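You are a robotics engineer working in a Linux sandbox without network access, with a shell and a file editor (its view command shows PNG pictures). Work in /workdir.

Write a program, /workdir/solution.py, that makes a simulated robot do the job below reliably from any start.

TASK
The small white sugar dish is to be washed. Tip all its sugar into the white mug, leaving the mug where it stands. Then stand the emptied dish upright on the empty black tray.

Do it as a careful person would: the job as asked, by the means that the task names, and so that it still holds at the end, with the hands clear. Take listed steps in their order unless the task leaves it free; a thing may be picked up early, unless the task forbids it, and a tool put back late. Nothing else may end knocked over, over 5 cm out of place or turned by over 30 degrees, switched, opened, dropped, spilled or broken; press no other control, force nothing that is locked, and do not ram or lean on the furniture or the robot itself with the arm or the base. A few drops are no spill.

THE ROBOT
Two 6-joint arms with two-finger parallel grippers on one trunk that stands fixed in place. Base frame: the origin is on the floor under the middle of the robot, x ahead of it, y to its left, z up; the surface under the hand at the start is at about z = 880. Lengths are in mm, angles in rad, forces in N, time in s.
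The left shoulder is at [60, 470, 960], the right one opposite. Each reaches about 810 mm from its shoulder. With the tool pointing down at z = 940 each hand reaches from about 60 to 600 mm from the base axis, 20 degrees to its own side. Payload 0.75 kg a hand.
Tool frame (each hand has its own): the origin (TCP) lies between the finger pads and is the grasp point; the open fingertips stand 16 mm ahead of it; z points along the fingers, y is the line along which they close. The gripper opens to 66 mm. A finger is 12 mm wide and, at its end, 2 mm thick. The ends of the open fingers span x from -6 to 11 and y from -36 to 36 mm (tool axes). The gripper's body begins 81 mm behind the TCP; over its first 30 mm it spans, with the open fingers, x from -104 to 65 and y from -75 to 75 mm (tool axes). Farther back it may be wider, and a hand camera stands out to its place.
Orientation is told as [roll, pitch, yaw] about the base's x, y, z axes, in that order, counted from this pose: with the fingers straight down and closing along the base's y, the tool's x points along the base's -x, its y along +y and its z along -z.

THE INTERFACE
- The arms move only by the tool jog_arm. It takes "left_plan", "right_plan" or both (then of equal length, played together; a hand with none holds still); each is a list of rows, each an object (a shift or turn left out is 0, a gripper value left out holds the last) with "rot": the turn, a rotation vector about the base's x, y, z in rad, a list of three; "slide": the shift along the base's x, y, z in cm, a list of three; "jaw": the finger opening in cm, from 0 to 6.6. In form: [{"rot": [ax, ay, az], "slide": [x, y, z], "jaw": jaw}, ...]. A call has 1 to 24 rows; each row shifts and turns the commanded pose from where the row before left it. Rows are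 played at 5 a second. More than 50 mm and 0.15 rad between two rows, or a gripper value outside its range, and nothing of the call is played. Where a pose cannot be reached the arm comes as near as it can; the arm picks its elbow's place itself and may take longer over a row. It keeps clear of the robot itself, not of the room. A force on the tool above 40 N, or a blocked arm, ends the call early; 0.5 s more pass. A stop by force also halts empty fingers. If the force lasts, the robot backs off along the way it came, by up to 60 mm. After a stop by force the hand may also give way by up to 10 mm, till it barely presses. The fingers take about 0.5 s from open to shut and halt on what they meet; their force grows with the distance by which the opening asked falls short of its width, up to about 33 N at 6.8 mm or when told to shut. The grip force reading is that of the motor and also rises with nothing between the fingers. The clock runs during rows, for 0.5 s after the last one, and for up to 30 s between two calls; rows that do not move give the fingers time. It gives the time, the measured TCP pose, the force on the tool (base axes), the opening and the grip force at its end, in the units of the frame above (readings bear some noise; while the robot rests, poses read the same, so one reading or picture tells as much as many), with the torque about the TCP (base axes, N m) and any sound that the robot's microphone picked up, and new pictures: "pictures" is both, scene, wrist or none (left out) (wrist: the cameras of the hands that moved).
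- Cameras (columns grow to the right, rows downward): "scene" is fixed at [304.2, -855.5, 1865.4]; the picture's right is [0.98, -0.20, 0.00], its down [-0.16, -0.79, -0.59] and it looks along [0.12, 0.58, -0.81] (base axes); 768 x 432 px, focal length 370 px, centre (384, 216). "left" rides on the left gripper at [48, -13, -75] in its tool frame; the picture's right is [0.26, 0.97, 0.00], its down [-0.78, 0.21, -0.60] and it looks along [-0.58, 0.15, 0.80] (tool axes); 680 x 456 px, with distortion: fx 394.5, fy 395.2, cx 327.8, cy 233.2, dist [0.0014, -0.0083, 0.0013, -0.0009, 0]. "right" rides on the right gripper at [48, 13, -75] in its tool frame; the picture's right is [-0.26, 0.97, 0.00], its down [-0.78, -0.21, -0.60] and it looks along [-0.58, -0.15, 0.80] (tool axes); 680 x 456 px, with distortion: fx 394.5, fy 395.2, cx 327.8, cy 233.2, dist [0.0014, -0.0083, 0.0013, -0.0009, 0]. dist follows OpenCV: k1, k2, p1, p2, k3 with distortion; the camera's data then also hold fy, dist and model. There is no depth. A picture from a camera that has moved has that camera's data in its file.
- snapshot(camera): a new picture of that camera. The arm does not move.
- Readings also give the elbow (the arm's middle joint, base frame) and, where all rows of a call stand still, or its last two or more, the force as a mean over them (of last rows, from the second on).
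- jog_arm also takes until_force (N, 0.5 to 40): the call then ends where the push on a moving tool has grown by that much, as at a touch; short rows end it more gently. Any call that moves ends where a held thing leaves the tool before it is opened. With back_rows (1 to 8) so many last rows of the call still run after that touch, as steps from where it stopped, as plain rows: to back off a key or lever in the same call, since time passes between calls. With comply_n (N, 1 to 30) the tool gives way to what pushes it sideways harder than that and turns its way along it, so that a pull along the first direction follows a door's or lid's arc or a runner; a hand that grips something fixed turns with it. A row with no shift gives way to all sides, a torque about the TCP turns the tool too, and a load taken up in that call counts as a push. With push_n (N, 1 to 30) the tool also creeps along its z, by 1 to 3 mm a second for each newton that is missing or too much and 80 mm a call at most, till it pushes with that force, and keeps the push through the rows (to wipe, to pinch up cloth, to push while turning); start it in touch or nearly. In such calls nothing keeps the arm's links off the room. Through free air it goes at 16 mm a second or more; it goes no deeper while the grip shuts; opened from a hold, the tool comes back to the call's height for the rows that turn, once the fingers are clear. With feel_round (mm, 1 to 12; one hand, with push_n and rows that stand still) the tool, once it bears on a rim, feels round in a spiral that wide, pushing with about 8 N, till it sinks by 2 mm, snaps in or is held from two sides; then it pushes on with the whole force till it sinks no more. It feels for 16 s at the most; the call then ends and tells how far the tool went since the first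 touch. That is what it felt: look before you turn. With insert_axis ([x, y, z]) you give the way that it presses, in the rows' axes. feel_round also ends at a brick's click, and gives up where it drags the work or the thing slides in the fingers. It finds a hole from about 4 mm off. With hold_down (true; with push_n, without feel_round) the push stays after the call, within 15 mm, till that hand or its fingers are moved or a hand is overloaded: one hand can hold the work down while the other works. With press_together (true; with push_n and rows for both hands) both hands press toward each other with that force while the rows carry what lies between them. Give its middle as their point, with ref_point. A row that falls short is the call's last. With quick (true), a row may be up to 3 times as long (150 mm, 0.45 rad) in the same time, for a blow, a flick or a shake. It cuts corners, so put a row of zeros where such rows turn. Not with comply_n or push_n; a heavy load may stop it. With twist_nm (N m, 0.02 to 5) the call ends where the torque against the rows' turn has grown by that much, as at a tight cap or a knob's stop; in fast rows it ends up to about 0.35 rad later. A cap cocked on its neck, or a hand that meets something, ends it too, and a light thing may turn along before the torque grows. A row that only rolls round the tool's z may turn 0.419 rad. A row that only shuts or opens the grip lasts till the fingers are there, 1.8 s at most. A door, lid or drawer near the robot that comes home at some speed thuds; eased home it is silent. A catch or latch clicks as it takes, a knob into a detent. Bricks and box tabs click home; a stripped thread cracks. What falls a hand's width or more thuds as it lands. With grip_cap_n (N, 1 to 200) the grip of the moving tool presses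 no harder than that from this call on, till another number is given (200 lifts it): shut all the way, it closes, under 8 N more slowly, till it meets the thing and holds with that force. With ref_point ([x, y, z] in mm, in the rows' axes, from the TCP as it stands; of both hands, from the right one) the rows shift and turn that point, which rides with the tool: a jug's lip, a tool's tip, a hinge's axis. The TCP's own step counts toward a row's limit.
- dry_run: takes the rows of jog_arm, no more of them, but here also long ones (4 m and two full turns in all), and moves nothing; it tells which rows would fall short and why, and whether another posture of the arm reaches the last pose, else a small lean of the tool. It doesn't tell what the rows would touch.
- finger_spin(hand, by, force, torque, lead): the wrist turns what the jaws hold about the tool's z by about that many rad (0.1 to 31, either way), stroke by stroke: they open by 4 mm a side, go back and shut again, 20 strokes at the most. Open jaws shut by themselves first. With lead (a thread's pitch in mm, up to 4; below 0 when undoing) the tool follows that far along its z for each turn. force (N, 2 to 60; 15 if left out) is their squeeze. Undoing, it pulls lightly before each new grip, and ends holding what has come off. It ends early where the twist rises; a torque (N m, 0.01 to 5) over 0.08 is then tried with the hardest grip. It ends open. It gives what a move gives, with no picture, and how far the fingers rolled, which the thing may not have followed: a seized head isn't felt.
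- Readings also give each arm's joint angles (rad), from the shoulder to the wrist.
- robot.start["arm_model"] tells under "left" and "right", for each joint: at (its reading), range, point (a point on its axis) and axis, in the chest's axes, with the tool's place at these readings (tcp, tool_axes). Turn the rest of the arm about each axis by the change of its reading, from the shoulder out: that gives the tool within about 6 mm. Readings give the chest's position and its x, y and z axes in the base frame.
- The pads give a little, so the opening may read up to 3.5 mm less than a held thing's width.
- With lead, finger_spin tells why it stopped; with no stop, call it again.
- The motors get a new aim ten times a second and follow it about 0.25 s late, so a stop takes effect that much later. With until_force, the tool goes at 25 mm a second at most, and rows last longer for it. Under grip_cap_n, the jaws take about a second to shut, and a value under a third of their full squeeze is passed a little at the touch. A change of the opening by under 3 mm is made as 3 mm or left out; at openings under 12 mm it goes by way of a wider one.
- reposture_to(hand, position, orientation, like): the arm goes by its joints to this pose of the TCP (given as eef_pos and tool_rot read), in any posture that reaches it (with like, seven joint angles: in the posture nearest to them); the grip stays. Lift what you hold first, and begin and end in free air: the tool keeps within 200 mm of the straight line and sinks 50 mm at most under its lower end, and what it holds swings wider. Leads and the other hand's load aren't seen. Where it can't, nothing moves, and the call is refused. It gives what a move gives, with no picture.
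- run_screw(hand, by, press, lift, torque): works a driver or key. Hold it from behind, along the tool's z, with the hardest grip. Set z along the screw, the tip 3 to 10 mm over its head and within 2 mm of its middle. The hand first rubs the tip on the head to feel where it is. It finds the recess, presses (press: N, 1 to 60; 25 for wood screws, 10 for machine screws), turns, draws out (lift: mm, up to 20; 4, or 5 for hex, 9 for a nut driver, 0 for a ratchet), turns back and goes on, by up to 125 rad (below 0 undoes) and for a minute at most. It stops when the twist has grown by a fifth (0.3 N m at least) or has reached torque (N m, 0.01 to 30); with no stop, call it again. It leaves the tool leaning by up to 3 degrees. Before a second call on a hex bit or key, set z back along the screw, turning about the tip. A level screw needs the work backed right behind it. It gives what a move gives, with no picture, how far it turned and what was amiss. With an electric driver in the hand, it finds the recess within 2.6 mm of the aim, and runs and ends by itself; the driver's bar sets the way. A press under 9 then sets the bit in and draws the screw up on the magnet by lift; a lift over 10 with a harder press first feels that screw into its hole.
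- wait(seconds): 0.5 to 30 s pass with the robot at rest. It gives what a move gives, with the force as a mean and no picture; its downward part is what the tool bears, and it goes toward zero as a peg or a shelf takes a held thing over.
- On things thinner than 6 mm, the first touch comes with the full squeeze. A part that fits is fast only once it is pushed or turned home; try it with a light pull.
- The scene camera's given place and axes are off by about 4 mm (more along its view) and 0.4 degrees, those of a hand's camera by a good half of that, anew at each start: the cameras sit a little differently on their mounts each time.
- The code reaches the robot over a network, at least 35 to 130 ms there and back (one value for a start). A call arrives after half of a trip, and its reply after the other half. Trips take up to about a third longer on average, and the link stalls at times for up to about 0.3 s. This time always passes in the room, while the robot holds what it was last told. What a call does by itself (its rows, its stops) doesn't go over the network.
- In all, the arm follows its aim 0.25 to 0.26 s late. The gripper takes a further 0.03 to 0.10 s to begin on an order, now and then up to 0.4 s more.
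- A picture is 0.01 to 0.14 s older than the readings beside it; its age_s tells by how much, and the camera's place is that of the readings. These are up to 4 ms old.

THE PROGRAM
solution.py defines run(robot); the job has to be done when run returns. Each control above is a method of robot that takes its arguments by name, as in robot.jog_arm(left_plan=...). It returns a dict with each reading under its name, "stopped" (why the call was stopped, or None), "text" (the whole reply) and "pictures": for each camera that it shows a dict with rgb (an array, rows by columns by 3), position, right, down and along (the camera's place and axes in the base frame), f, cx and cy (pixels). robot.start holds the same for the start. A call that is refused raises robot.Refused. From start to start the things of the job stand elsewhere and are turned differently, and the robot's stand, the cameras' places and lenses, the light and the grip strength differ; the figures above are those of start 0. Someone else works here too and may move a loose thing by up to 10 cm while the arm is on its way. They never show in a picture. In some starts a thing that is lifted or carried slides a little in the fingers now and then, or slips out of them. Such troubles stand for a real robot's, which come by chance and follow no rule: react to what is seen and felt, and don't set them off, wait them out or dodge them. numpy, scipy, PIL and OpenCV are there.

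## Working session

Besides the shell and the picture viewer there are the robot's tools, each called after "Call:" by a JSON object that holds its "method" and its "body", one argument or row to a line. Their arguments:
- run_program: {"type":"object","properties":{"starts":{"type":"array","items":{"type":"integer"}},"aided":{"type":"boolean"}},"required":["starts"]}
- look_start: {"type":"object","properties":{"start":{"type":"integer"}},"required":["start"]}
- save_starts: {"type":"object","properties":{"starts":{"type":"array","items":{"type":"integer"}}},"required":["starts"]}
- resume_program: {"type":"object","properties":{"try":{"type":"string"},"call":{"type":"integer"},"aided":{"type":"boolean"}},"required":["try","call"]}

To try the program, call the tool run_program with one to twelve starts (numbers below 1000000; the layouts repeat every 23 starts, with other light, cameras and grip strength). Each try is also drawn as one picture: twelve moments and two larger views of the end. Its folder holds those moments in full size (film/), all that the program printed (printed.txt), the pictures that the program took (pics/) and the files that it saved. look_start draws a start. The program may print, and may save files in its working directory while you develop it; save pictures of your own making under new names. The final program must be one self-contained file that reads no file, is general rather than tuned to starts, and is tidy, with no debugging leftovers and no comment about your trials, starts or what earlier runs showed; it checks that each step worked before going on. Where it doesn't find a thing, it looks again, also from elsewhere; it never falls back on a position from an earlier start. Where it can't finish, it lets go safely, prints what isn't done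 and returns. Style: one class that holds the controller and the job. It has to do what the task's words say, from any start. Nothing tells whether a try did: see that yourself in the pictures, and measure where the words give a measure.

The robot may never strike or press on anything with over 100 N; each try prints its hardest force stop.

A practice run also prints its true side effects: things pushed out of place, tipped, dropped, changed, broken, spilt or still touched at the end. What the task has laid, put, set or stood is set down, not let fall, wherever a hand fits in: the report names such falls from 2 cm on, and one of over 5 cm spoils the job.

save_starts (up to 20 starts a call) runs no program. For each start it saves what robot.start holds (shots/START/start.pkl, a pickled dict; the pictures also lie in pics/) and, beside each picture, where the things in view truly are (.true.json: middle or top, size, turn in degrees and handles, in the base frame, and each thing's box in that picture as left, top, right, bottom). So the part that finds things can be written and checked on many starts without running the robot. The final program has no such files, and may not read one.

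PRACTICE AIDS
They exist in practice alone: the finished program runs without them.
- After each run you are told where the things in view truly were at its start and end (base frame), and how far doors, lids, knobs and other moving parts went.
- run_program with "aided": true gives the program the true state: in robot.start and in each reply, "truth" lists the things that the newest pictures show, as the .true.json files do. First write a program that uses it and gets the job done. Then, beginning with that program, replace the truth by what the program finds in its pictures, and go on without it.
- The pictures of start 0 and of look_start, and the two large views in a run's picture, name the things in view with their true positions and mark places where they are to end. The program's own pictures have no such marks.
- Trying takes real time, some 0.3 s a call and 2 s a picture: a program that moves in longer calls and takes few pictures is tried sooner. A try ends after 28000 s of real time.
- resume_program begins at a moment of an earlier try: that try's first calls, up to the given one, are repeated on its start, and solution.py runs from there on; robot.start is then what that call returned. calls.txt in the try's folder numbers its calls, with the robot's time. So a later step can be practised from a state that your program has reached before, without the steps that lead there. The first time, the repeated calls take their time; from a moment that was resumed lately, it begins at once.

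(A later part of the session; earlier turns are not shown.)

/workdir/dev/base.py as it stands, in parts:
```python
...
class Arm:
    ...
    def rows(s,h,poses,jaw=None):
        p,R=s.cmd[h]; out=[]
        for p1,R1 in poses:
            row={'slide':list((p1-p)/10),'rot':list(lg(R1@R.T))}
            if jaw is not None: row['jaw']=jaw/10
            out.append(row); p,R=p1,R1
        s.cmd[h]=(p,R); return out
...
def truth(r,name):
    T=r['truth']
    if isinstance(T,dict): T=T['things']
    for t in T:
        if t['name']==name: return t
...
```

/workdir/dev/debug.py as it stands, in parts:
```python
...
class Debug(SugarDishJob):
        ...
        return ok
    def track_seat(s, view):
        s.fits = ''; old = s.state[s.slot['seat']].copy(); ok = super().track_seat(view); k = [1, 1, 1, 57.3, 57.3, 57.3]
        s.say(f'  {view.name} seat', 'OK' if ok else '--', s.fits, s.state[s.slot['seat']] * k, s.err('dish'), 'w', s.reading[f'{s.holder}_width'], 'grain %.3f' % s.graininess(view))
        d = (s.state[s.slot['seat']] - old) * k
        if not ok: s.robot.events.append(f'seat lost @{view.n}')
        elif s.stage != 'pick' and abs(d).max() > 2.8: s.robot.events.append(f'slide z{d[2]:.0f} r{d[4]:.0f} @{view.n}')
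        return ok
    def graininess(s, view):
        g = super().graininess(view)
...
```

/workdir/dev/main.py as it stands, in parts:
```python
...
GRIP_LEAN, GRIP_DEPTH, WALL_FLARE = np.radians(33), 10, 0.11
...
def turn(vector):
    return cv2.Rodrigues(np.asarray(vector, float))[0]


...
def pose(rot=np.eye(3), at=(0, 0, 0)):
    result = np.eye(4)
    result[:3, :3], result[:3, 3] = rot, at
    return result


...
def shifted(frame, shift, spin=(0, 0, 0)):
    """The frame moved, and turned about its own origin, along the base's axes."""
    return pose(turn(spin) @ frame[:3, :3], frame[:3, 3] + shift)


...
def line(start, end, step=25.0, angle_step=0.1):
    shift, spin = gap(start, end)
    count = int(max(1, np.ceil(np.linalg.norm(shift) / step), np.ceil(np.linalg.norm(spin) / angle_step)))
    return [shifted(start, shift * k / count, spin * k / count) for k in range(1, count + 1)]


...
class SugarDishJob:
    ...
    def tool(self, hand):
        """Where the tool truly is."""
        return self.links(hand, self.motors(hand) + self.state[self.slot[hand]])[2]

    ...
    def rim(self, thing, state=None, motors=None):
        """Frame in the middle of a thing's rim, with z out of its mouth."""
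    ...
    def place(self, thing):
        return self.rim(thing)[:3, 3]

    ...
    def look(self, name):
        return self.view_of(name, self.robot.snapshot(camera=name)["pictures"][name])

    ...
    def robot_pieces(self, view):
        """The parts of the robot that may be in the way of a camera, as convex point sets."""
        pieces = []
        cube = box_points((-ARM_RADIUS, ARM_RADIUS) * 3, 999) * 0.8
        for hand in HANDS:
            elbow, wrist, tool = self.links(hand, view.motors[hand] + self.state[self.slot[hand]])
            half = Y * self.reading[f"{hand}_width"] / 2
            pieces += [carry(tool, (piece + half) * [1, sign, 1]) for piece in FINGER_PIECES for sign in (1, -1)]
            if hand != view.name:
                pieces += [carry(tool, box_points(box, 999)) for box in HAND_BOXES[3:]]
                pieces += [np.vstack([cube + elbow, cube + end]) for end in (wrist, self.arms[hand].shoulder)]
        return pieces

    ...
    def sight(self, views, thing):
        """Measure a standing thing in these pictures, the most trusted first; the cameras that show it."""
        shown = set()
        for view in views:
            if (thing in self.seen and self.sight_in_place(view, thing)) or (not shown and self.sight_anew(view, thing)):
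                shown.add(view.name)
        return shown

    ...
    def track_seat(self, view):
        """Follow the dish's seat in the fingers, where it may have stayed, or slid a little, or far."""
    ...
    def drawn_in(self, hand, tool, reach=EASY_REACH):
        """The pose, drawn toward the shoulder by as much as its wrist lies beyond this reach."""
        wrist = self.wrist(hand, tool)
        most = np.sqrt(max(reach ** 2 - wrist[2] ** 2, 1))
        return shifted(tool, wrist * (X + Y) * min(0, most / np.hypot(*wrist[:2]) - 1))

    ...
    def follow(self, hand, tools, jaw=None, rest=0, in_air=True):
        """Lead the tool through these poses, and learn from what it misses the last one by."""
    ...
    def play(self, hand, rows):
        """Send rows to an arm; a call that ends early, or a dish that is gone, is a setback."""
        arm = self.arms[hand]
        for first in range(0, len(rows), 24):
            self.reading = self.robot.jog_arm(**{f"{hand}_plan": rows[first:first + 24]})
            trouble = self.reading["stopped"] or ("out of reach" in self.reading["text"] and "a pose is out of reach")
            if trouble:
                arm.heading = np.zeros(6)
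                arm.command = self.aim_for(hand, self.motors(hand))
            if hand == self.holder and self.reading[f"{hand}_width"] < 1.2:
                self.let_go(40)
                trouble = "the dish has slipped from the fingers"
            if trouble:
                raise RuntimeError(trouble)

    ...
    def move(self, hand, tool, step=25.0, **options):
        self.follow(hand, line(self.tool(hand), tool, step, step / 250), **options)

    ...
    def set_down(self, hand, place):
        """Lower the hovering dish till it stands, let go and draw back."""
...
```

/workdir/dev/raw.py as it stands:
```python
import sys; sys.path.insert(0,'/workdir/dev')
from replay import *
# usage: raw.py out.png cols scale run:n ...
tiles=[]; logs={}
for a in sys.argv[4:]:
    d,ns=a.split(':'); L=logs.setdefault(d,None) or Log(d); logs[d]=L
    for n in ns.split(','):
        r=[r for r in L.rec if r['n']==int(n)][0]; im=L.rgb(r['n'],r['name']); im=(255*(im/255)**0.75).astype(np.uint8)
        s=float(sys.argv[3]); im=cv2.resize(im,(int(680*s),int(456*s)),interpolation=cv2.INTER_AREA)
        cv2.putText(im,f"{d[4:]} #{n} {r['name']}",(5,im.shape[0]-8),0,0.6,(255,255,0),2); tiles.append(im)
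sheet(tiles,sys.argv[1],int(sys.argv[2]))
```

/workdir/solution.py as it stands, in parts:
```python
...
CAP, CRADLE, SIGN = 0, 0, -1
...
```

```bash
cd /workdir; cat > dev/exp.py <<'E'


# ---- carry experiment ----
GRIP_LEAN = np.radians(LEAN)
K = np.array([1, 1, 1, 57.3, 57.3, 57.3])
class Enough(BaseException): pass
class Exp(Debug):
    def play(s, hand, rows):
        if CAP and rows and rows[0].get('jaw') == 0:
            s.reading = s.robot.jog_arm(**{f'{hand}_plan': rows + rows[:4]}, grip_cap_n=CAP); return
        super().play(hand, rows)
    def confirm(s, hand, places):
        if s.origin is None: return super().confirm(hand, places)
        s.flip = not getattr(s, 'flip', False)
        if s.flip: s.sight([s.look(hand)], 'dish')
    def pick(s, hand):
        s.out = getattr(s, 'out', []); s.widths = []
        super().pick(hand)
    def put_on_table(s, place): s.pour()
    def pour(s):
        hand = s.holder; home = s.origin.copy(); W = lambda: s.reading[f'{hand}_width']
        try:
            while s.reading['t'] < T_END:
                base = s.tool(hand); w0 = W(); seat0 = s.state[s.slot['seat']] * K; t0 = s.reading['t']
                up = s.drawn_in(hand, shifted(base @ pose(turn(-Y * np.radians(CRADLE))), Z * 30))
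                s.follow(hand, line(base, up, 8))
                radial = (s.place('dish') - s.arms[hand].shoulder) * (X + Y); radial /= np.linalg.norm(radial)
                top = s.drawn_in(hand, shifted(up, Z * 55))
                while W() > w0 - 0.45 and s.reading['t'] < min(T_END, t0 + 60):
                    s.follow(hand, line(up, top, 14) + line(top, up, 14))
                if W() <= w0 - 0.45:
                    view = s.look(hand); s.track_seat(view); d = s.state[s.slot['seat']] * K - seat0
                    s.out.append(f'#{view.n} {s.reading["t"] - t0:.0f}s w{w0}>{W()} z{d[2]:.0f} r{d[4]:.0f}')
                s.move(hand, shifted(base, Z * 12), 8); s.set_down(hand, home); s.pick(hand)
        except RuntimeError as e: s.out.append(str(e)[:30]); raise
        raise Enough
    def run(s):
        try: super().run()
        except Enough: pass
        s.robot.events = []; print('; '.join(s.out))
Debug = Exp
E
(cat dev/main.py dev/debug.py; echo "CAP, CRADLE, LEAN, T_END = 0, 0, 33, 300"; cat dev/exp.py) > solution.py
```

```text
(no output)
```

Call:
{"method": "run_program", "body": {
  "starts": [14,15,30,41,49,53],
  "aided": true
}}

```text
start 14: the program ran to its end; ended at 325 s after 181 calls; force stops 2, the hardest at 40 N; side effects: sugar dish is still touched; picture: runs/016_start14/film.png
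truly, at the start (base frame, mm): sugar dish middle [389.0, 124.0, 903.0], turned 168.0 degrees; mug middle [574.0, -202.0, 924.0], turned 34.0 degrees; black tray top [440.0, -548.0, 884.0], turned -21.0 degrees; kettle switch middle [633.0, 413.0, 918.0], turned to 0.0 degrees (shut 0.0, open 14.0); kettle lid middle [731.0, 465.0, 1095.0], turned to -0.0 degrees (shut 0.0, open 82.0); serving tray middle [440.0, -548.0, 889.0], turned -21.0 degrees
truly, at the end (base frame, mm): sugar dish middle [341.0, 100.0, 918.0], turned -170.0 degrees; mug middle [574.0, -202.0, 924.0], turned 34.0 degrees; black tray top [440.0, -548.0, 884.0], turned -21.0 degrees; kettle switch middle [633.0, 413.0, 918.0], turned to 0.0 degrees (shut 0.0, open 14.0); teaspoon middle [753.0, 140.0, 891.0], turned -90.0 degrees
truly, parts that move: kettle switch turns from 0 (shut) to 14 (open) degrees: 0 at the start, 0 to 0 on the way, 0 at the end; kettle lid turns from 0 (shut) to 82 (open) degrees: -0 at the start, -0 to -0 on the way, -0 at the end; top drawer slides from 0 (shut) to 370 (open) mm: 0 at the start, 0 to 0 on the way, 0 at the end; spray bottle trigger turns from 0 (shut) to 20 (open) degrees: -0 at the start, -0 to -0 on the way, -0 at the end
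Setback: stopped in row 2 (right hand): the force on the tool passed its limit at 40 N (the readings are from after the stop); the commanded pose is now the measured one.
Setback: stopped in row 3 (right hand): the force on the tool passed its limit at 40 N (the readings are from after the stop); the commanded pose is now the measured one.
Setback: the dish has slipped from the fingers.
#56 59s w3.8>3.2 z1 r-4; stopped in row 2 (right hand):; #78 46s w3.2>2.4 z0 r0; stopped in row 3 (right hand):; the dish has slipped from the ; #134 12s w5.6>4.2 z1 r-9
F 39;

start 15: the program ran to its end; ended at 324 s after 205 calls; force stops 0; side effects: sugar dish is still touched; picture: runs/016_start15/film.png
truly, at the start (base frame, mm): sugar dish middle [359.0, 159.0, 903.0], turned -70.0 degrees; mug middle [353.0, -134.0, 924.0], turned -30.0 degrees; black tray top [432.0, -440.0, 884.0], turned -100.0 degrees; kettle switch middle [584.0, 462.0, 918.0], turned to 0.0 degrees (shut 0.0, open 14.0); serving tray middle [432.0, -440.0, 889.0], turned -100.0 degrees; kettle lid middle [681.0, 514.0, 1095.0], turned to -0.0 degrees (shut 0.0, open 82.0); kettle middle [680.0, 486.0, 994.0], turned -90.0 degrees
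truly, at the end (base frame, mm): sugar dish middle [357.0, 156.0, 924.0], turned -67.0 degrees; mug middle [353.0, -134.0, 924.0], turned -30.0 degrees; black tray top [432.0, -440.0, 884.0], turned -100.0 degrees; teaspoon middle [703.0, 190.0, 891.0], turned -90.0 degrees; tea tray middle [715.0, 190.0, 889.0], turned 180.0 degrees; serving tray middle [432.0, -440.0, 889.0], turned -100.0 degrees; teaspoon middle [735.0, 190.0, 891.0], turned -90.0 degrees; kettle switch middle [584.0, 462.0, 918.0], turned to 0.0 degrees (shut 0.0, open 14.0)
truly, parts that move: kettle switch turns from 0 (shut) to 14 (open) degrees: 0 at the start, 0 to 0 on the way, 0 at the end; kettle lid turns from 0 (shut) to 82 (open) degrees: -0 at the start, -0 to -0 on the way, -0 at the end
#35 21s w3.0>2.2 z1 r-7; #65 28s w3.3>2.6 z0 r-9; #93 22s w3.0>2.2 z4 r-5; #114 4s w3.7>3.0 z0 r-6
F 18;

start 30: the program ran to its end; ended at 321 s after 218 calls; force stops 0; side effects: spilled 10 ml or g; sugar dish is still touched; something was spilt; picture: runs/016_start30/film.png
truly, at the start (base frame, mm): sugar dish middle [383.0, 12.0, 903.0], turned 92.0 degrees; mug middle [543.0, -113.0, 924.0], turned -47.0 degrees; black tray top [477.0, -431.0, 884.0], turned 142.0 degrees; kettle switch middle [633.0, 463.0, 918.0], turned to 0.0 degrees (shut 0.0, open 14.0); serving tray middle [477.0, -431.0, 889.0], turned 142.0 degrees
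truly, at the end (base frame, mm): sugar dish middle [384.0, 12.0, 919.0], turned 110.0 degrees; mug middle [543.0, -113.0, 924.0], turned -47.0 degrees; black tray top [477.0, -431.0, 884.0], turned 142.0 degrees; teaspoon middle [753.0, 190.0, 891.0], turned -90.0 degrees; tea tray middle [765.0, 190.0, 889.0], turned 180.0 degrees
truly, parts that move: kettle switch turns from 0 (shut) to 14 (open) degrees: 0 at the start, 0 to 0 on the way, 0 at the end; top drawer slides from 0 (shut) to 370 (open) mm: 0 at the start, 0 to 0 on the way, 0 at the end; spray bottle trigger turns from 0 (shut) to 20 (open) degrees: -0 at the start, -0 to -0 on the way, -0 at the end
#31 4s w5.5>5.0 z0 r-3; #51 4s w4.0>2.8 z0 r0; #73 4s w4.2>2.4 z9 r3; #103 25s w4.3>3.7 z1 r-2; #123 2s w4.4>3.6 z0 r0
F 30;

start 41: the program ran to its end; ended at 323 s after 201 calls; force stops 0; side effects: sugar dish is still touched; something was spilt; picture: runs/016_start41/film.png
truly, at the start (base frame, mm): sugar dish middle [459.0, 5.0, 903.0], turned 139.0 degrees; mug middle [427.0, -133.0, 924.0], turned 91.0 degrees; black tray top [399.0, -438.0, 884.0], turned 1.0 degrees; kettle switch middle [584.0, 462.0, 918.0], turned to 0.0 degrees (shut 0.0, open 14.0); serving tray middle [399.0, -438.0, 889.0], turned 1.0 degrees; kettle lid middle [681.0, 514.0, 1095.0], turned to -0.0 degrees (shut 0.0, open 82.0); kettle middle [680.0, 486.0, 994.0], turned -90.0 degrees
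truly, at the end (base frame, mm): sugar dish middle [464.0, 8.0, 922.0], turned 146.0 degrees; mug middle [427.0, -133.0, 924.0], turned 91.0 degrees; black tray top [399.0, -438.0, 884.0], turned 1.0 degrees; teaspoon middle [703.0, 190.0, 891.0], turned -90.0 degrees; tea tray middle [715.0, 190.0, 889.0], turned 180.0 degrees; teaspoon middle [735.0, 190.0, 891.0], turned -90.0 degrees; tumbler middle [760.0, -35.0, 930.0], turned 180.0 degrees; coaster middle [760.0, -35.0, 883.0], turned -165.0 degrees; sponge middle [760.0, -160.0, 895.0]; tea stick middle [801.0, 255.0, 950.0], turned 180.0 degrees; tea stick holder middle [815.0, 255.0, 919.0], turned 180.0 degrees; tea stick middle [822.0, 243.0, 950.0], turned 180.0 degrees; tumbler middle [875.0, -35.0, 930.0], turned 180.0 degrees
truly, parts that move: kettle switch turns from 0 (shut) to 14 (open) degrees: 0 at the start, 0 to 0 on the way, 0 at the end; kettle lid turns from 0 (shut) to 82 (open) degrees: -0 at the start, -0 to -0 on the way, -0 at the end; spray bottle trigger turns from 0 (shut) to 20 (open) degrees: -0 at the start, -0 to -0 on the way, -0 at the end
#37 18s w5.0>4.1 z1 r-5; #60 4s w4.8>3.4 z6 r-4; #94 36s w3.8>3.1 z1 r-7; #128 30s w4.2>3.6 z0 r-3; #165 49s w4.2>3.1 z1 r-9
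F 32;

start 49: the program ran to its end; ended at 301 s after 207 calls; force stops 0; side effects: spilled 4 ml or g; sugar dish is still touched; something was spilt; picture: runs/016_start49/film.png
truly, at the start (base frame, mm): sugar dish middle [320.0, 34.0, 903.0], turned -79.0 degrees; mug middle [491.0, -140.0, 924.0], turned -152.0 degrees; black tray top [454.0, -433.0, 884.0], turned -120.0 degrees; kettle switch middle [584.0, 462.0, 918.0], turned to 0.0 degrees (shut 0.0, open 14.0); kettle middle [680.0, 486.0, 994.0], turned -90.0 degrees; serving tray middle [454.0, -433.0, 889.0], turned -120.0 degrees
truly, at the end (base frame, mm): sugar dish middle [316.0, 35.0, 920.0], turned -67.0 degrees; mug middle [491.0, -140.0, 924.0], turned -152.0 degrees; black tray top [454.0, -433.0, 884.0], turned -120.0 degrees; teaspoon middle [703.0, 190.0, 891.0], turned -90.0 degrees
truly, parts that move: kettle switch turns from 0 (shut) to 14 (open) degrees: 0 at the start, 0 to 0 on the way, 0 at the end; spray bottle trigger turns from 0 (shut) to 20 (open) degrees: -0 at the start, -0 to -0 on the way, -0 at the end
#32 4s w5.3>3.5 z7 r-3; #56 4s w3.6>2.8 z0 r0; #90 28s w4.3>3.6 z0 r-6; #117 17s w4.1>3.6 z-0 r-4; #143 13s w3.2>2.5 z0 r0; #186 50s w3.2>2.7 z1 r-11
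F 26;

start 53: the program ran to its end; ended at 325 s after 207 calls; force stops 0; side effects: sugar dish is still touched; something was spilt; picture: runs/016_start53/film.png
truly, at the start (base frame, mm): sugar dish middle [383.0, 12.0, 903.0], turned 92.0 degrees; mug middle [543.0, -113.0, 924.0], turned -47.0 degrees; black tray top [477.0, -431.0, 884.0], turned 142.0 degrees; kettle switch middle [633.0, 463.0, 918.0], turned to 0.0 degrees (shut 0.0, open 14.0); serving tray middle [477.0, -431.0, 889.0], turned 142.0 degrees
truly, at the end (base frame, mm): sugar dish middle [383.0, 12.0, 919.0], turned 104.0 degrees; mug middle [543.0, -113.0, 924.0], turned -47.0 degrees; black tray top [477.0, -431.0, 884.0], turned 142.0 degrees; teaspoon middle [753.0, 190.0, 891.0], turned -90.0 degrees; tea tray middle [765.0, 190.0, 889.0], turned 180.0 degrees
truly, parts that move: kettle switch turns from 0 (shut) to 14 (open) degrees: 0 at the start, 0 to 0 on the way, 0 at the end; top drawer slides from 0 (shut) to 370 (open) mm: 0 at the start, 0 to 0 on the way, 0 at the end; spray bottle trigger turns from 0 (shut) to 20 (open) degrees: -0 at the start, -0 to -0 on the way, -0 at the end
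#39 19s w5.2>4.4 z1 r-6; #66 17s w4.8>4.1 z1 r-4; #93 19s w3.7>3.0 z0 r-7; #169 28s w3.7>3.0 z-0 r-1
F 31;
```

```bash
cd /workdir; python - <<'E'
s=open('dev/exp.py').read()
s=s.replace("while W() > w0 - 0.45 and s.reading['t'] < min(T_END, t0 + 60):","if True:")
s=s.replace("if W() <= w0 - 0.45:","if W() <= s.w_grasp - 0.4:")
s=s.replace("seat0 = s.state[s.slot['seat']] * K;","seat0 = s.seat0;")
s=s.replace("w{w0}>{W()}","w{s.w_grasp}>{w0}>{W()}").replace(' {s.reading["t"] - t0:.0f}s','')
s=s.replace("""    def pick(s, hand):
        s.out = getattr(s, 'out', []); s.widths = []
        super().pick(hand)
""","""    def track_seat(s, view):
        ok = super().track_seat(view)
        if s.seat0 is None: s.seat0 = s.state[s.slot['seat']] * K; s.w_grasp = s.reading[f'{s.holder}_width']; s.skip = True
        return ok
    def pick(s, hand):
        s.out = getattr(s, 'out', []); s.seat0 = None; s.lifts = getattr(s, 'lifts', 0) + 1
        super().pick(hand)
""")
s=s.replace("print('; '.join(s.out))","print(s.lifts, 'lifts;', '; '.join(s.out))")
open('dev/exp.py','w').write(s)
E
(cat dev/main.py dev/debug.py; echo "CAP, CRADLE, LEAN, T_END = 0, 0, 18, 300"; cat dev/exp.py) > solution.py
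```

```text
(no output)
```

Call:
{"method": "run_program", "body": {
  "starts": [30,41,49,53,47,48],
  "aided": true
}}

```text
start 30: the program ran to its end; ended at 319 s after 246 calls; force stops 0; side effects: spilled 20 ml or g; sugar dish is still touched; something was spilt; picture: runs/017_start30/film.png
truly, at the start (base frame, mm): sugar dish middle [383.0, 12.0, 903.0], turned 92.0 degrees; mug middle [543.0, -113.0, 924.0], turned -47.0 degrees; black tray top [477.0, -431.0, 884.0], turned 142.0 degrees; kettle switch middle [633.0, 463.0, 918.0], turned to 0.0 degrees (shut 0.0, open 14.0); serving tray middle [477.0, -431.0, 889.0], turned 142.0 degrees
truly, at the end (base frame, mm): sugar dish middle [383.0, 12.0, 918.0], turned 80.0 degrees; mug middle [543.0, -113.0, 924.0], turned -47.0 degrees; black tray top [477.0, -431.0, 884.0], turned 142.0 degrees; teaspoon middle [753.0, 190.0, 891.0], turned -90.0 degrees; tea tray middle [765.0, 190.0, 889.0], turned 180.0 degrees
truly, parts that move: kettle switch turns from 0 (shut) to 14 (open) degrees: 0 at the start, 0 to 0 on the way, 0 at the end; top drawer slides from 0 (shut) to 370 (open) mm: 0 at the start, 0 to 0 on the way, 0 at the end; spray bottle trigger turns from 0 (shut) to 20 (open) degrees: -0 at the start, -0 to -0 on the way, -0 at the end
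12 lifts; #73 w3.6>3.6>2.5 z6 r-5; #193 w2.8>2.5>2.3 z16 r1
F 31;

start 41: the program ran to its end; ended at 305 s after 219 calls; force stops 0; side effects: sugar dish is still touched; something was spilt; picture: runs/017_start41/film.png
truly, at the start (base frame, mm): sugar dish middle [459.0, 5.0, 903.0], turned 139.0 degrees; mug middle [427.0, -133.0, 924.0], turned 91.0 degrees; black tray top [399.0, -438.0, 884.0], turned 1.0 degrees; kettle switch middle [584.0, 462.0, 918.0], turned to 0.0 degrees (shut 0.0, open 14.0); serving tray middle [399.0, -438.0, 889.0], turned 1.0 degrees; kettle lid middle [681.0, 514.0, 1095.0], turned to -0.0 degrees (shut 0.0, open 82.0); kettle middle [680.0, 486.0, 994.0], turned -90.0 degrees
truly, at the end (base frame, mm): sugar dish middle [457.0, 5.0, 921.0], turned 133.0 degrees; mug middle [427.0, -133.0, 924.0], turned 91.0 degrees; black tray top [399.0, -438.0, 884.0], turned 1.0 degrees; teaspoon middle [703.0, 190.0, 891.0], turned -90.0 degrees; tea tray middle [715.0, 190.0, 889.0], turned 180.0 degrees; tumbler middle [760.0, -35.0, 930.0], turned 180.0 degrees; teaspoon middle [735.0, 190.0, 891.0], turned -90.0 degrees; coaster middle [760.0, -35.0, 883.0], turned -165.0 degrees; sponge middle [760.0, -160.0, 895.0]; tea stick middle [801.0, 255.0, 950.0], turned 180.0 degrees
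truly, parts that move: kettle switch turns from 0 (shut) to 14 (open) degrees: 0 at the start, 0 to 0 on the way, 0 at the end; kettle lid turns from 0 (shut) to 82 (open) degrees: -0 at the start, -0 to -0 on the way, -0 at the end; spray bottle trigger turns from 0 (shut) to 20 (open) degrees: -0 at the start, -0 to -0 on the way, -0 at the end
10 lifts; 
F 37;

start 49: the program ran to its end; ended at 324 s after 253 calls; force stops 0; side effects: spilled 21 ml or g; sugar dish is still touched; something was spilt; picture: runs/017_start49/film.png
truly, at the start (base frame, mm): sugar dish middle [320.0, 34.0, 903.0], turned -79.0 degrees; mug middle [491.0, -140.0, 924.0], turned -152.0 degrees; black tray top [454.0, -433.0, 884.0], turned -120.0 degrees; kettle switch middle [584.0, 462.0, 918.0], turned to 0.0 degrees (shut 0.0, open 14.0); kettle middle [680.0, 486.0, 994.0], turned -90.0 degrees; serving tray middle [454.0, -433.0, 889.0], turned -120.0 degrees
truly, at the end (base frame, mm): sugar dish middle [323.0, 34.0, 920.0], turned -68.0 degrees; mug middle [491.0, -140.0, 924.0], turned -152.0 degrees; black tray top [454.0, -433.0, 884.0], turned -120.0 degrees; teaspoon middle [703.0, 190.0, 891.0], turned -90.0 degrees
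truly, parts that move: kettle switch turns from 0 (shut) to 14 (open) degrees: 0 at the start, 0 to 0 on the way, 0 at the end; spray bottle trigger turns from 0 (shut) to 20 (open) degrees: -0 at the start, -0 to -0 on the way, -0 at the end
12 lifts; #72 w4.1>4.1>3.6 z0 r-6; #215 w2.7>2.5>2.1 z10 r1
F 28;

start 53: the program ran to its end; ended at 306 s after 234 calls; force stops 0; side effects: sugar dish is still touched; picture: runs/017_start53/film.png
truly, at the start (base frame, mm): sugar dish middle [383.0, 12.0, 903.0], turned 92.0 degrees; mug middle [543.0, -113.0, 924.0], turned -47.0 degrees; black tray top [477.0, -431.0, 884.0], turned 142.0 degrees; kettle switch middle [633.0, 463.0, 918.0], turned to 0.0 degrees (shut 0.0, open 14.0); serving tray middle [477.0, -431.0, 889.0], turned 142.0 degrees
truly, at the end (base frame, mm): sugar dish middle [384.0, 13.0, 919.0], turned 105.0 degrees; mug middle [543.0, -113.0, 924.0], turned -47.0 degrees; black tray top [477.0, -431.0, 884.0], turned 142.0 degrees; teaspoon middle [753.0, 190.0, 891.0], turned -90.0 degrees; tea tray middle [765.0, 190.0, 889.0], turned 180.0 degrees
truly, parts that move: kettle switch turns from 0 (shut) to 14 (open) degrees: 0 at the start, 0 to 0 on the way, 0 at the end; top drawer slides from 0 (shut) to 370 (open) mm: 0 at the start, 0 to 0 on the way, 0 at the end; spray bottle trigger turns from 0 (shut) to 20 (open) degrees: -0 at the start, -0 to -0 on the way, -0 at the end
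11 lifts; #198 w2.6>2.2>2.2 z3 r-1
F 31;

start 47: the program ran to its end; ended at 309 s after 240 calls; force stops 0; side effects: sugar dish is still touched; picture: runs/017_start47/film.png
truly, at the start (base frame, mm): sugar dish middle [386.0, -11.0, 903.0], turned 111.0 degrees; mug middle [400.0, -170.0, 924.0], turned -10.0 degrees; black tray top [449.0, -453.0, 884.0], turned -28.0 degrees; serving tray middle [449.0, -453.0, 889.0], turned -28.0 degrees; kettle switch middle [634.0, 412.0, 918.0], turned to 0.0 degrees (shut 0.0, open 14.0)
truly, at the end (base frame, mm): sugar dish middle [387.0, -13.0, 919.0], turned 103.0 degrees; mug middle [400.0, -170.0, 924.0], turned -10.0 degrees; black tray top [449.0, -453.0, 884.0], turned -28.0 degrees; top drawer middle [494.0, -216.0, 702.0], slid to 0.0 (shut 0.0, open 370.0); teaspoon middle [753.0, 140.0, 891.0], turned -90.0 degrees; tea tray middle [765.0, 140.0, 889.0], turned 180.0 degrees; teaspoon middle [785.0, 140.0, 891.0], turned -90.0 degrees
truly, parts that move: kettle switch turns from 0 (shut) to 14 (open) degrees: 0 at the start, 0 to 0 on the way, 0 at the end; top drawer slides from 0 (shut) to 370 (open) mm: 0 at the start, 0 to 0 on the way, 0 at the end
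11 lifts; #55 w2.7>2.7>2.3 z14 r2; #204 w2.7>2.7>2.3 z2 r-2
F 26;

start 48: the program ran to its end; ended at 307 s after 218 calls; force stops 0; side effects: spilled 33 ml or g; sugar dish is still touched; something was spilt; picture: runs/017_start48/film.png
truly, at the start (base frame, mm): sugar dish middle [400.0, -34.0, 903.0], turned 82.0 degrees; mug middle [571.0, -58.0, 924.0], turned 174.0 degrees; black tray top [513.0, -309.0, 884.0], turned -11.0 degrees; kettle switch middle [633.0, 463.0, 918.0], turned to 0.0 degrees (shut 0.0, open 14.0); serving tray middle [513.0, -309.0, 889.0], turned -11.0 degrees
truly, at the end (base frame, mm): sugar dish middle [398.0, -32.0, 917.0], turned 77.0 degrees; mug middle [571.0, -58.0, 924.0], turned 174.0 degrees; black tray top [513.0, -309.0, 884.0], turned -11.0 degrees; serving tray middle [513.0, -309.0, 889.0], turned -11.0 degrees; teaspoon middle [753.0, 190.0, 891.0], turned -90.0 degrees; tumbler middle [810.0, -35.0, 930.0], turned -180.0 degrees; tea tray middle [765.0, 190.0, 889.0], turned 180.0 degrees; coaster middle [810.0, -35.0, 883.0], turned -165.0 degrees
truly, parts that move: kettle switch turns from 0 (shut) to 14 (open) degrees: 0 at the start, 0 to 0 on the way, 0 at the end; top drawer slides from 0 (shut) to 370 (open) mm: 0 at the start, 0 to 0 on the way, 0 at the end; spray bottle trigger turns from 0 (shut) to 20 (open) degrees: -0 at the start, -0 to -0 on the way, -0 at the end
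10 lifts; 
F 29;
```

```bash
cd /workdir; grep -E "seat" runs/017_start48/log.txt | sed -E 's/\(\[.*\) //' | cut -c1-170 | head -40; python - <<'E'
import pickle
for d in ('017_start48',):
    print([(r['n'],r['stage'][:4]) for r in pickle.load(open(f'/workdir/runs/{d}/log.pkl','rb'))['records'] if r['name']=='right'])
E
```

```text
[ 26  37.5]   right seat OK  [ 0.8 -0.1 -0.1  0.2  0.4  0.2] err [ 4.3  2.5 -0.8] tilt 0.2/0 w 3.2 grain 0.518
[ 28  39.8]   right seat OK  [ 2.  -0.1 -1.  -1.2 -0.5  0.7] err [ 3.3  2.1 -0.4] tilt 1.8/2 w 3.0 grain 0.501
[ 34  47.9]   right seat OK  [ 2.  -0.1 -0.9 -1.5 -0.5  0.8] err [3.8 2.2 0.1] tilt 0.3/1 w 3.0 grain 0.495
[ 46  65.6]   right seat OK  [1.1 0.  1.1 0.4 0.1 0.2] err [ 3.5  1.7 -0.3] tilt 0.5/1 w 2.4 grain 0.541
[ 48  68.1]   right seat OK  [1.3 0.  1.  0.3 0.1 0.2] err [ 3.5  2.2 -0.3] tilt 0.5/0 w 2.4 grain 0.533
[ 56  78.2]   right seat OK  [1.3 0.  1.  0.2 0.1 0.3] err [ 3.9  1.9 -0.7] tilt 0.2/0 w 2.4 grain 0.537
[ 69  97.2]   right seat OK  [1.  0.1 0.1 0.2 0.4 0.2] err [ 4.   1.9 -0.1] tilt 0.4/0 w 2.4 grain 0.532
[ 71  99.7]   right seat OK  [1.1 0.  0.1 0.2 0.4 0.3] err [3.3 2.2 0.2] tilt 0.4/0 w 2.4 grain 0.530
[ 76 106.6]   right seat OK  [1.1 0.  0.1 0.2 0.4 0.3] err [4.1 2.  0.2] tilt 0.1/0 w 2.4 grain 0.531
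[ 87 123.9]   right seat OK  [ 0.4  0.2  1.   1.1  0.2 -0.3] err [3.8 1.7 0.4] tilt 1.2/1 w 2.7 grain 0.550
[ 89 126.3]   right seat OK  [ 0.4  0.2  1.1  1.1  0.3 -0.4] err [ 4.1  1.6 -0.1] tilt 1.6/1 w 2.7 grain 0.552
[ 94 133.1]   right seat OK  [ 2.6  0.1  7.6 -0.7 -1.9  0.2] err [4.  1.3 1.2] tilt 2.9/3 w 2.2 grain 0.978
[109 154.4]   right seat OK  [1.1 0.  0.6 0.6 0.7 0.1] err [ 4.6  1.7 -0. ] tilt 0.5/0 w 2.4 grain 0.826
[111 156.8]   right seat OK  [ 1.1 -0.   0.7  0.4  0.8  0.1] err [4.3 1.6 0.2] tilt 1.1/1 w 2.4 grain 0.819
[119 166.9]   right seat --  [ 1.1 -0.   0.7  0.4  0.8  0.1] err [2.3 2.1 8.6] tilt 0.1/4 w 2.4 grain 0.809
[130 183.4]   right seat OK  [ 0.4  0.1  1.7  1.2  0.1 -0.4] err [4.3 1.7 0.5] tilt 1.4/1 w 2.4 grain 0.798
[132 186.0]   right seat OK  [ 0.4  0.   1.7  1.1  0.1 -0.4] err [ 3.7  2.6 -0.5] tilt 1.2/1 w 2.4 grain 0.792
[140 195.9]   right seat OK  [ 3.7  0.1 12.5  2.5 -3.9 -0.6] err [3.8 1.6 0.8] tilt 5.0/6 w 2.4 grain 0.706
[152 214.4]   right seat OK  [ 1.7 -0.   1.4  0.1  0.9  0.4] err [4.1 1.5 0.3] tilt 0.4/0 w 2.7 grain 0.628
[154 216.8]   right seat OK  [ 2.  -0.2  0.8 -1.   0.7  0.7] err [4.  1.2 0.5] tilt 1.6/2 w 2.7 grain 0.584
[160 225.0]   right seat OK  [ 2.1 -0.2  1.  -1.2  0.8  0.8] err [3.4 2.2 1.2] tilt 0.3/1 w 2.7 grain 0.580
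[172 243.2]   right seat OK  [ 1.1 -0.1 -0.  -0.2  0.7  0.4] err [4.2 1.7 0.1] tilt 0.4/0 w 2.7 grain 0.598
[174 245.6]   right seat OK  [ 1.3 -0.1 -0.1 -0.4  0.7  0.5] err [4.  1.5 0.3] tilt 1.2/1 w 2.7 grain 0.575
[180 253.4]   right seat OK  [ 3.4 -0.1  5.5 -1.4 -3.6  0.9] err [3.6 1.6 0.8] tilt 4.3/5 w 2.4 grain 0.584
[192 272.0]   right seat OK  [ 0.5 -0.   0.   0.7  0.2 -0. ] err [4.5 1.8 0.5] tilt 0.7/1 w 2.4 grain 0.510
[194 274.4]   right seat OK  [ 0.7 -0.  -0.1  0.6  0.2  0. ] err [4.6 2.2 0.2] tilt 0.7/0 w 2.4 grain 0.496
[202 284.4]   right seat OK  [ 0.8 -0.  -0.1  0.5  0.2  0. ] err [4.2 1.4 0.2] tilt 0.4/0 w 2.4 grain 0.497
[216 304.4]   right seat OK  [ 0.9 -0.2 -0.2  0.1  0.7  0.3] err [4.1 1.9 0.3] tilt 0.3/0 w 2.4 grain 0.496
[218 306.9]   right seat OK  [ 0.9 -0.2 -0.1  0.1  0.7  0.3] err [4.4 1.5 0.5] tilt 0.9/0 w 2.4 grain 0.494
[(0, 'surv'), (7, 'insp'), (10, 'insp'), (13, 'insp'), (16, 'insp'), (20, 'pick'), (23, 'pick'), (26, 'pick'), (28, 'pick'), (34, 'set_'), (41, 'pick'), (46, 'pick'), (48, 'pick'), (56, 'set_'), (63, 'pick'), (69, 'pick'), (71, 'pick'), (76, 'set_'), (83, 'pick'), (87, 'pick'), (89, 'pick'), (94, 'set_'), (101, 'pick'), (109, 'pick'), (111, 'pick'), (119, 'set_'), (126, 'pick'), (130, 'pick'), (132, 'pick'), (140, 'set_'), (147, 'pick'), (152, 'pick'), (154, 'pick'), (160, 'set_'), (168, 'pick'), (172, 'pick'), (174, 'pick'), (180, 'set_'), (187, 'pick'), (192, 'pick'), (194, 'pick'), (202, 'set_'), (210, 'pick'), (216, 'pick'), (218, 'pick')]
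```

```bash
cd /workdir; python dev/raw.py /tmp/a.png 4 0.72 017_start48:83,89,94,101,111,119,126,132,140,147,154,180,187,210,218
```

```text
(no output)
```

View /tmp/a.png

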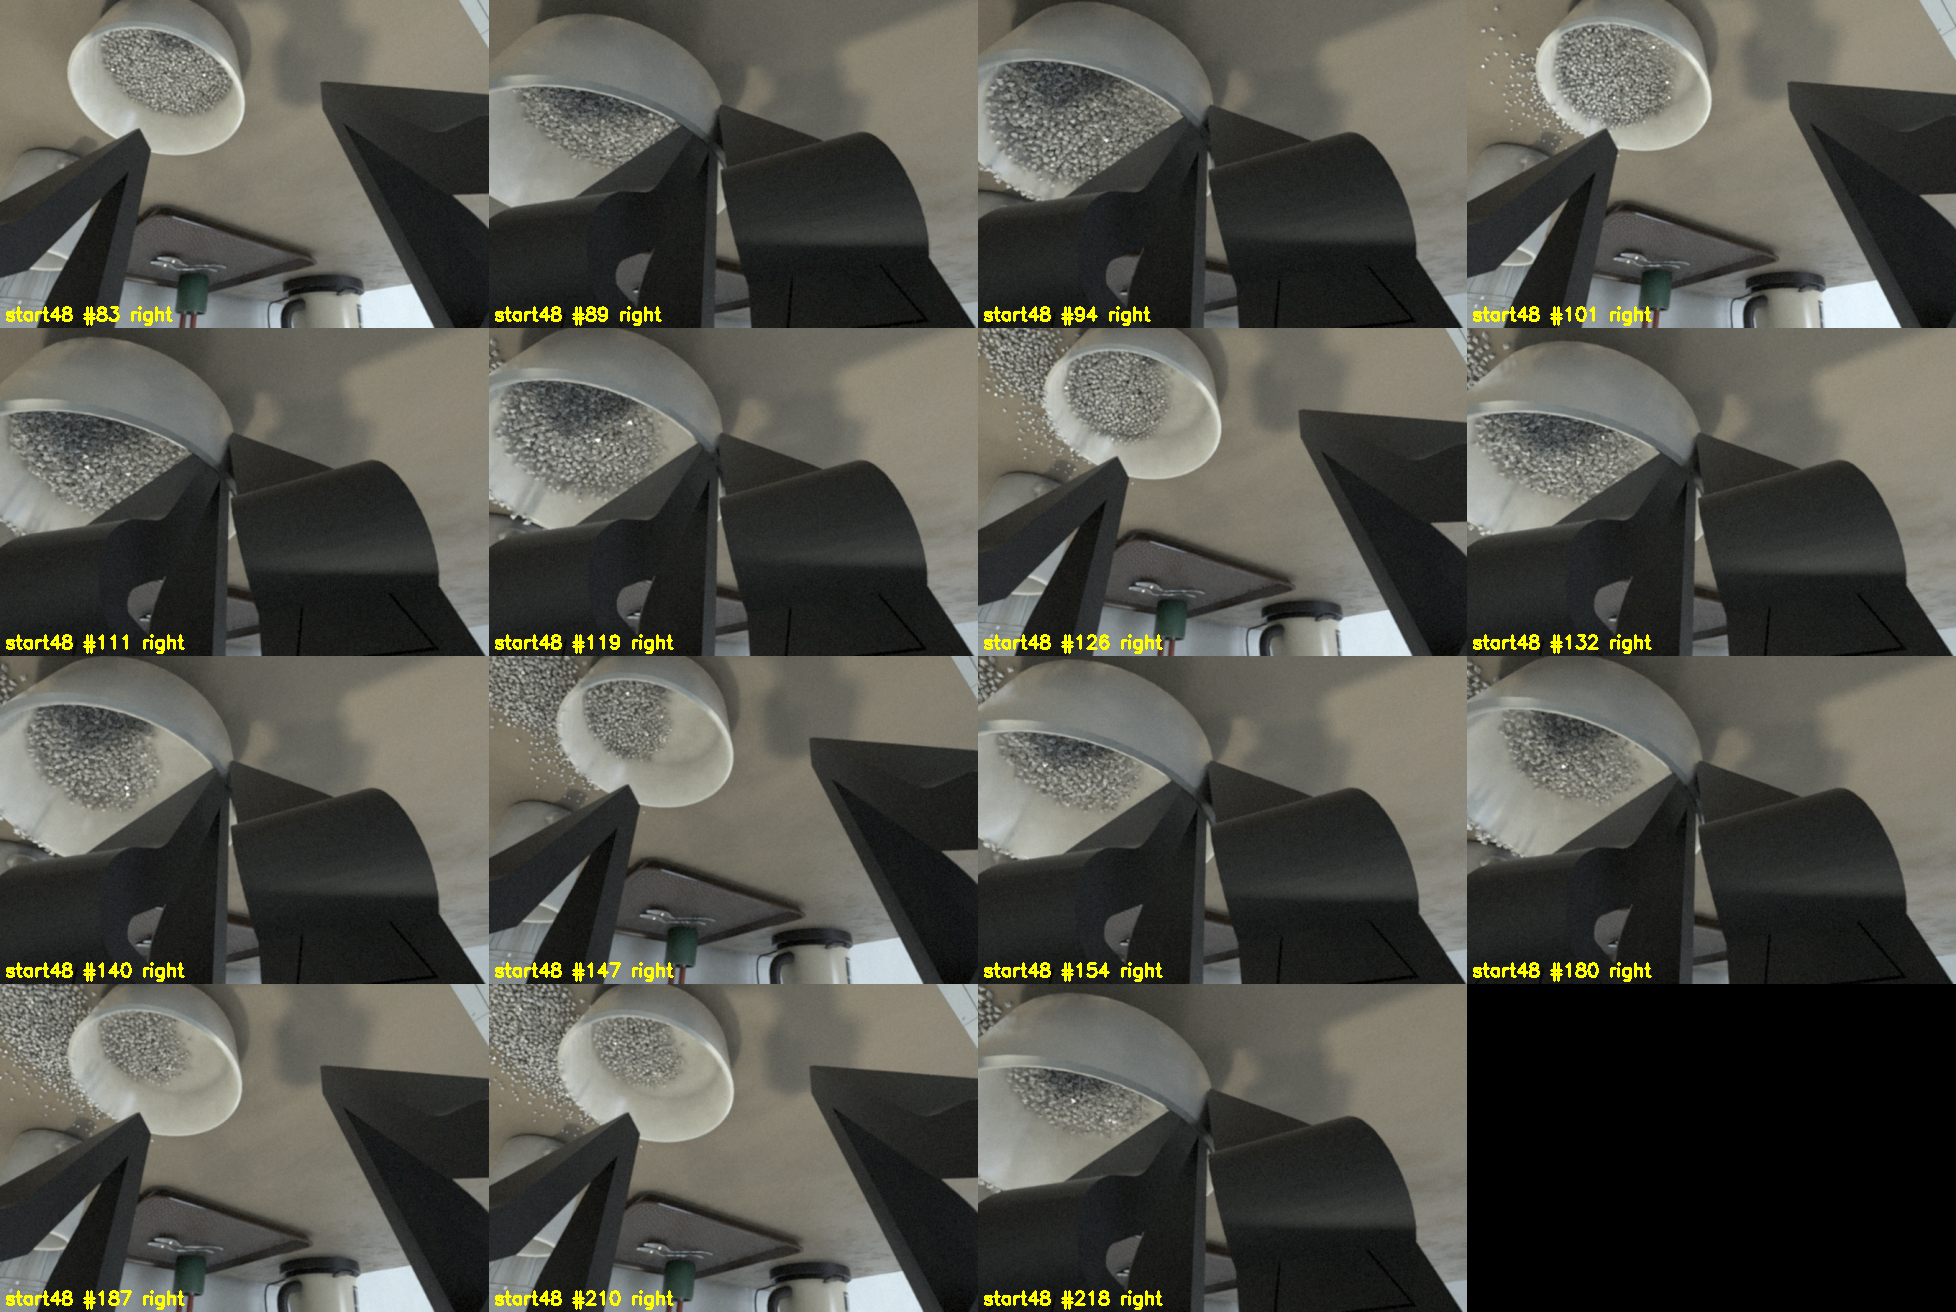

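```bash
cd /workdir; cat > dev/exp.py <<'E'


# ---- carry experiment ----
GRIP_LEAN = np.radians(LEAN); GRIP_DEPTH = DEPTH
K = np.array([1, 1, 1, 57.3, 57.3, 57.3])
class Enough(BaseException): pass
class Exp(Debug):
    quiet = False
    def play(s, hand, rows):
        if CAP and rows and rows[0].get('jaw') == 0:
            s.reading = s.robot.jog_arm(**{f'{hand}_plan': rows + rows[:4]}, grip_cap_n=CAP); return
        super().play(hand, rows)
    def confirm(s, hand, places):
        if s.origin is None: return super().confirm(hand, places)
        s.flip = not getattr(s, 'flip', False)
        if s.flip: s.sight([s.look(hand)], 'dish')
    def look(s, name): return None if s.quiet else super().look(name)
    def drop(s): return s.tool(s.holder)[2, 3] - s.robot.truth['sugar dish']['centre'][2]
    def track_seat(s, view):
        if view is None: return
        ok = super().track_seat(view)
        if s.seat0 is None: s.seat0 = s.state[s.slot['seat']] * K; s.w_grasp = s.reading[f'{s.holder}_width']; s.drop0 = s.drop(); s.quiet = True
        return ok
    def pick(s, hand):
        s.out = getattr(s, 'out', []); s.seat0 = None; s.lifts = getattr(s, 'lifts', 0) + 1; s.quiet = False
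        try: super().pick(hand)
        except RuntimeError as e: s.out.append(f'#{s.robot.n} ' + str(e)[:24]); raise
        finally: s.quiet = False
    def put_on_table(s, place): s.pour()
    def pour(s):
        hand = s.holder; home = s.origin.copy(); W = lambda: s.reading[f'{hand}_width']
        while s.reading['t'] < T_END:
            try:
                base = s.tool(hand); rim = s.rim('dish'); side = (base[:3, 3] - rim[:3, 3]) * (X + Y); side /= np.linalg.norm(side)
                up = s.drawn_in(hand, shifted(base, Z * 30, np.cross(Z, side) * np.radians(CRADLE)))
                top = s.drawn_in(hand, shifted(up, Z * 55))
                s.follow(hand, line(base, up, 8) + line(up, top, 14) + line(top, up, 14) + line(up, shifted(base, Z * 5), 8), rest=1)
            except RuntimeError as e: s.out.append(f'#{s.robot.n} ' + str(e)[:24]); raise
            view = s.look(hand); s.track_seat(view); d = s.state[s.slot['seat']] * K - s.seat0; dz = s.drop() - s.drop0
            if dz > 2.5 or abs(d[4]) > 2.5 or abs(d[3]) > 3: s.out.append(f'#{view.n} w{s.w_grasp}>{W()} dz{dz:.0f} r{d[3]:.0f},{d[4]:.0f}')
            s.quiet = True; s.set_down(hand, home); s.quiet = False; s.pick(hand)
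        raise Enough
    def run(s):
        try: super().run()
        except Enough: pass
        s.robot.events = []; print(s.lifts, 'lifts; grip', s.reading['right_grip_force'], '; '.join(s.out))
Debug = Exp
E
(cat dev/main.py dev/debug.py; echo "CAP, CRADLE, LEAN, DEPTH, T_END = 14, 0, 33, 10, 300"; cat dev/exp.py) > solution.py
```

```text
(no output)
```

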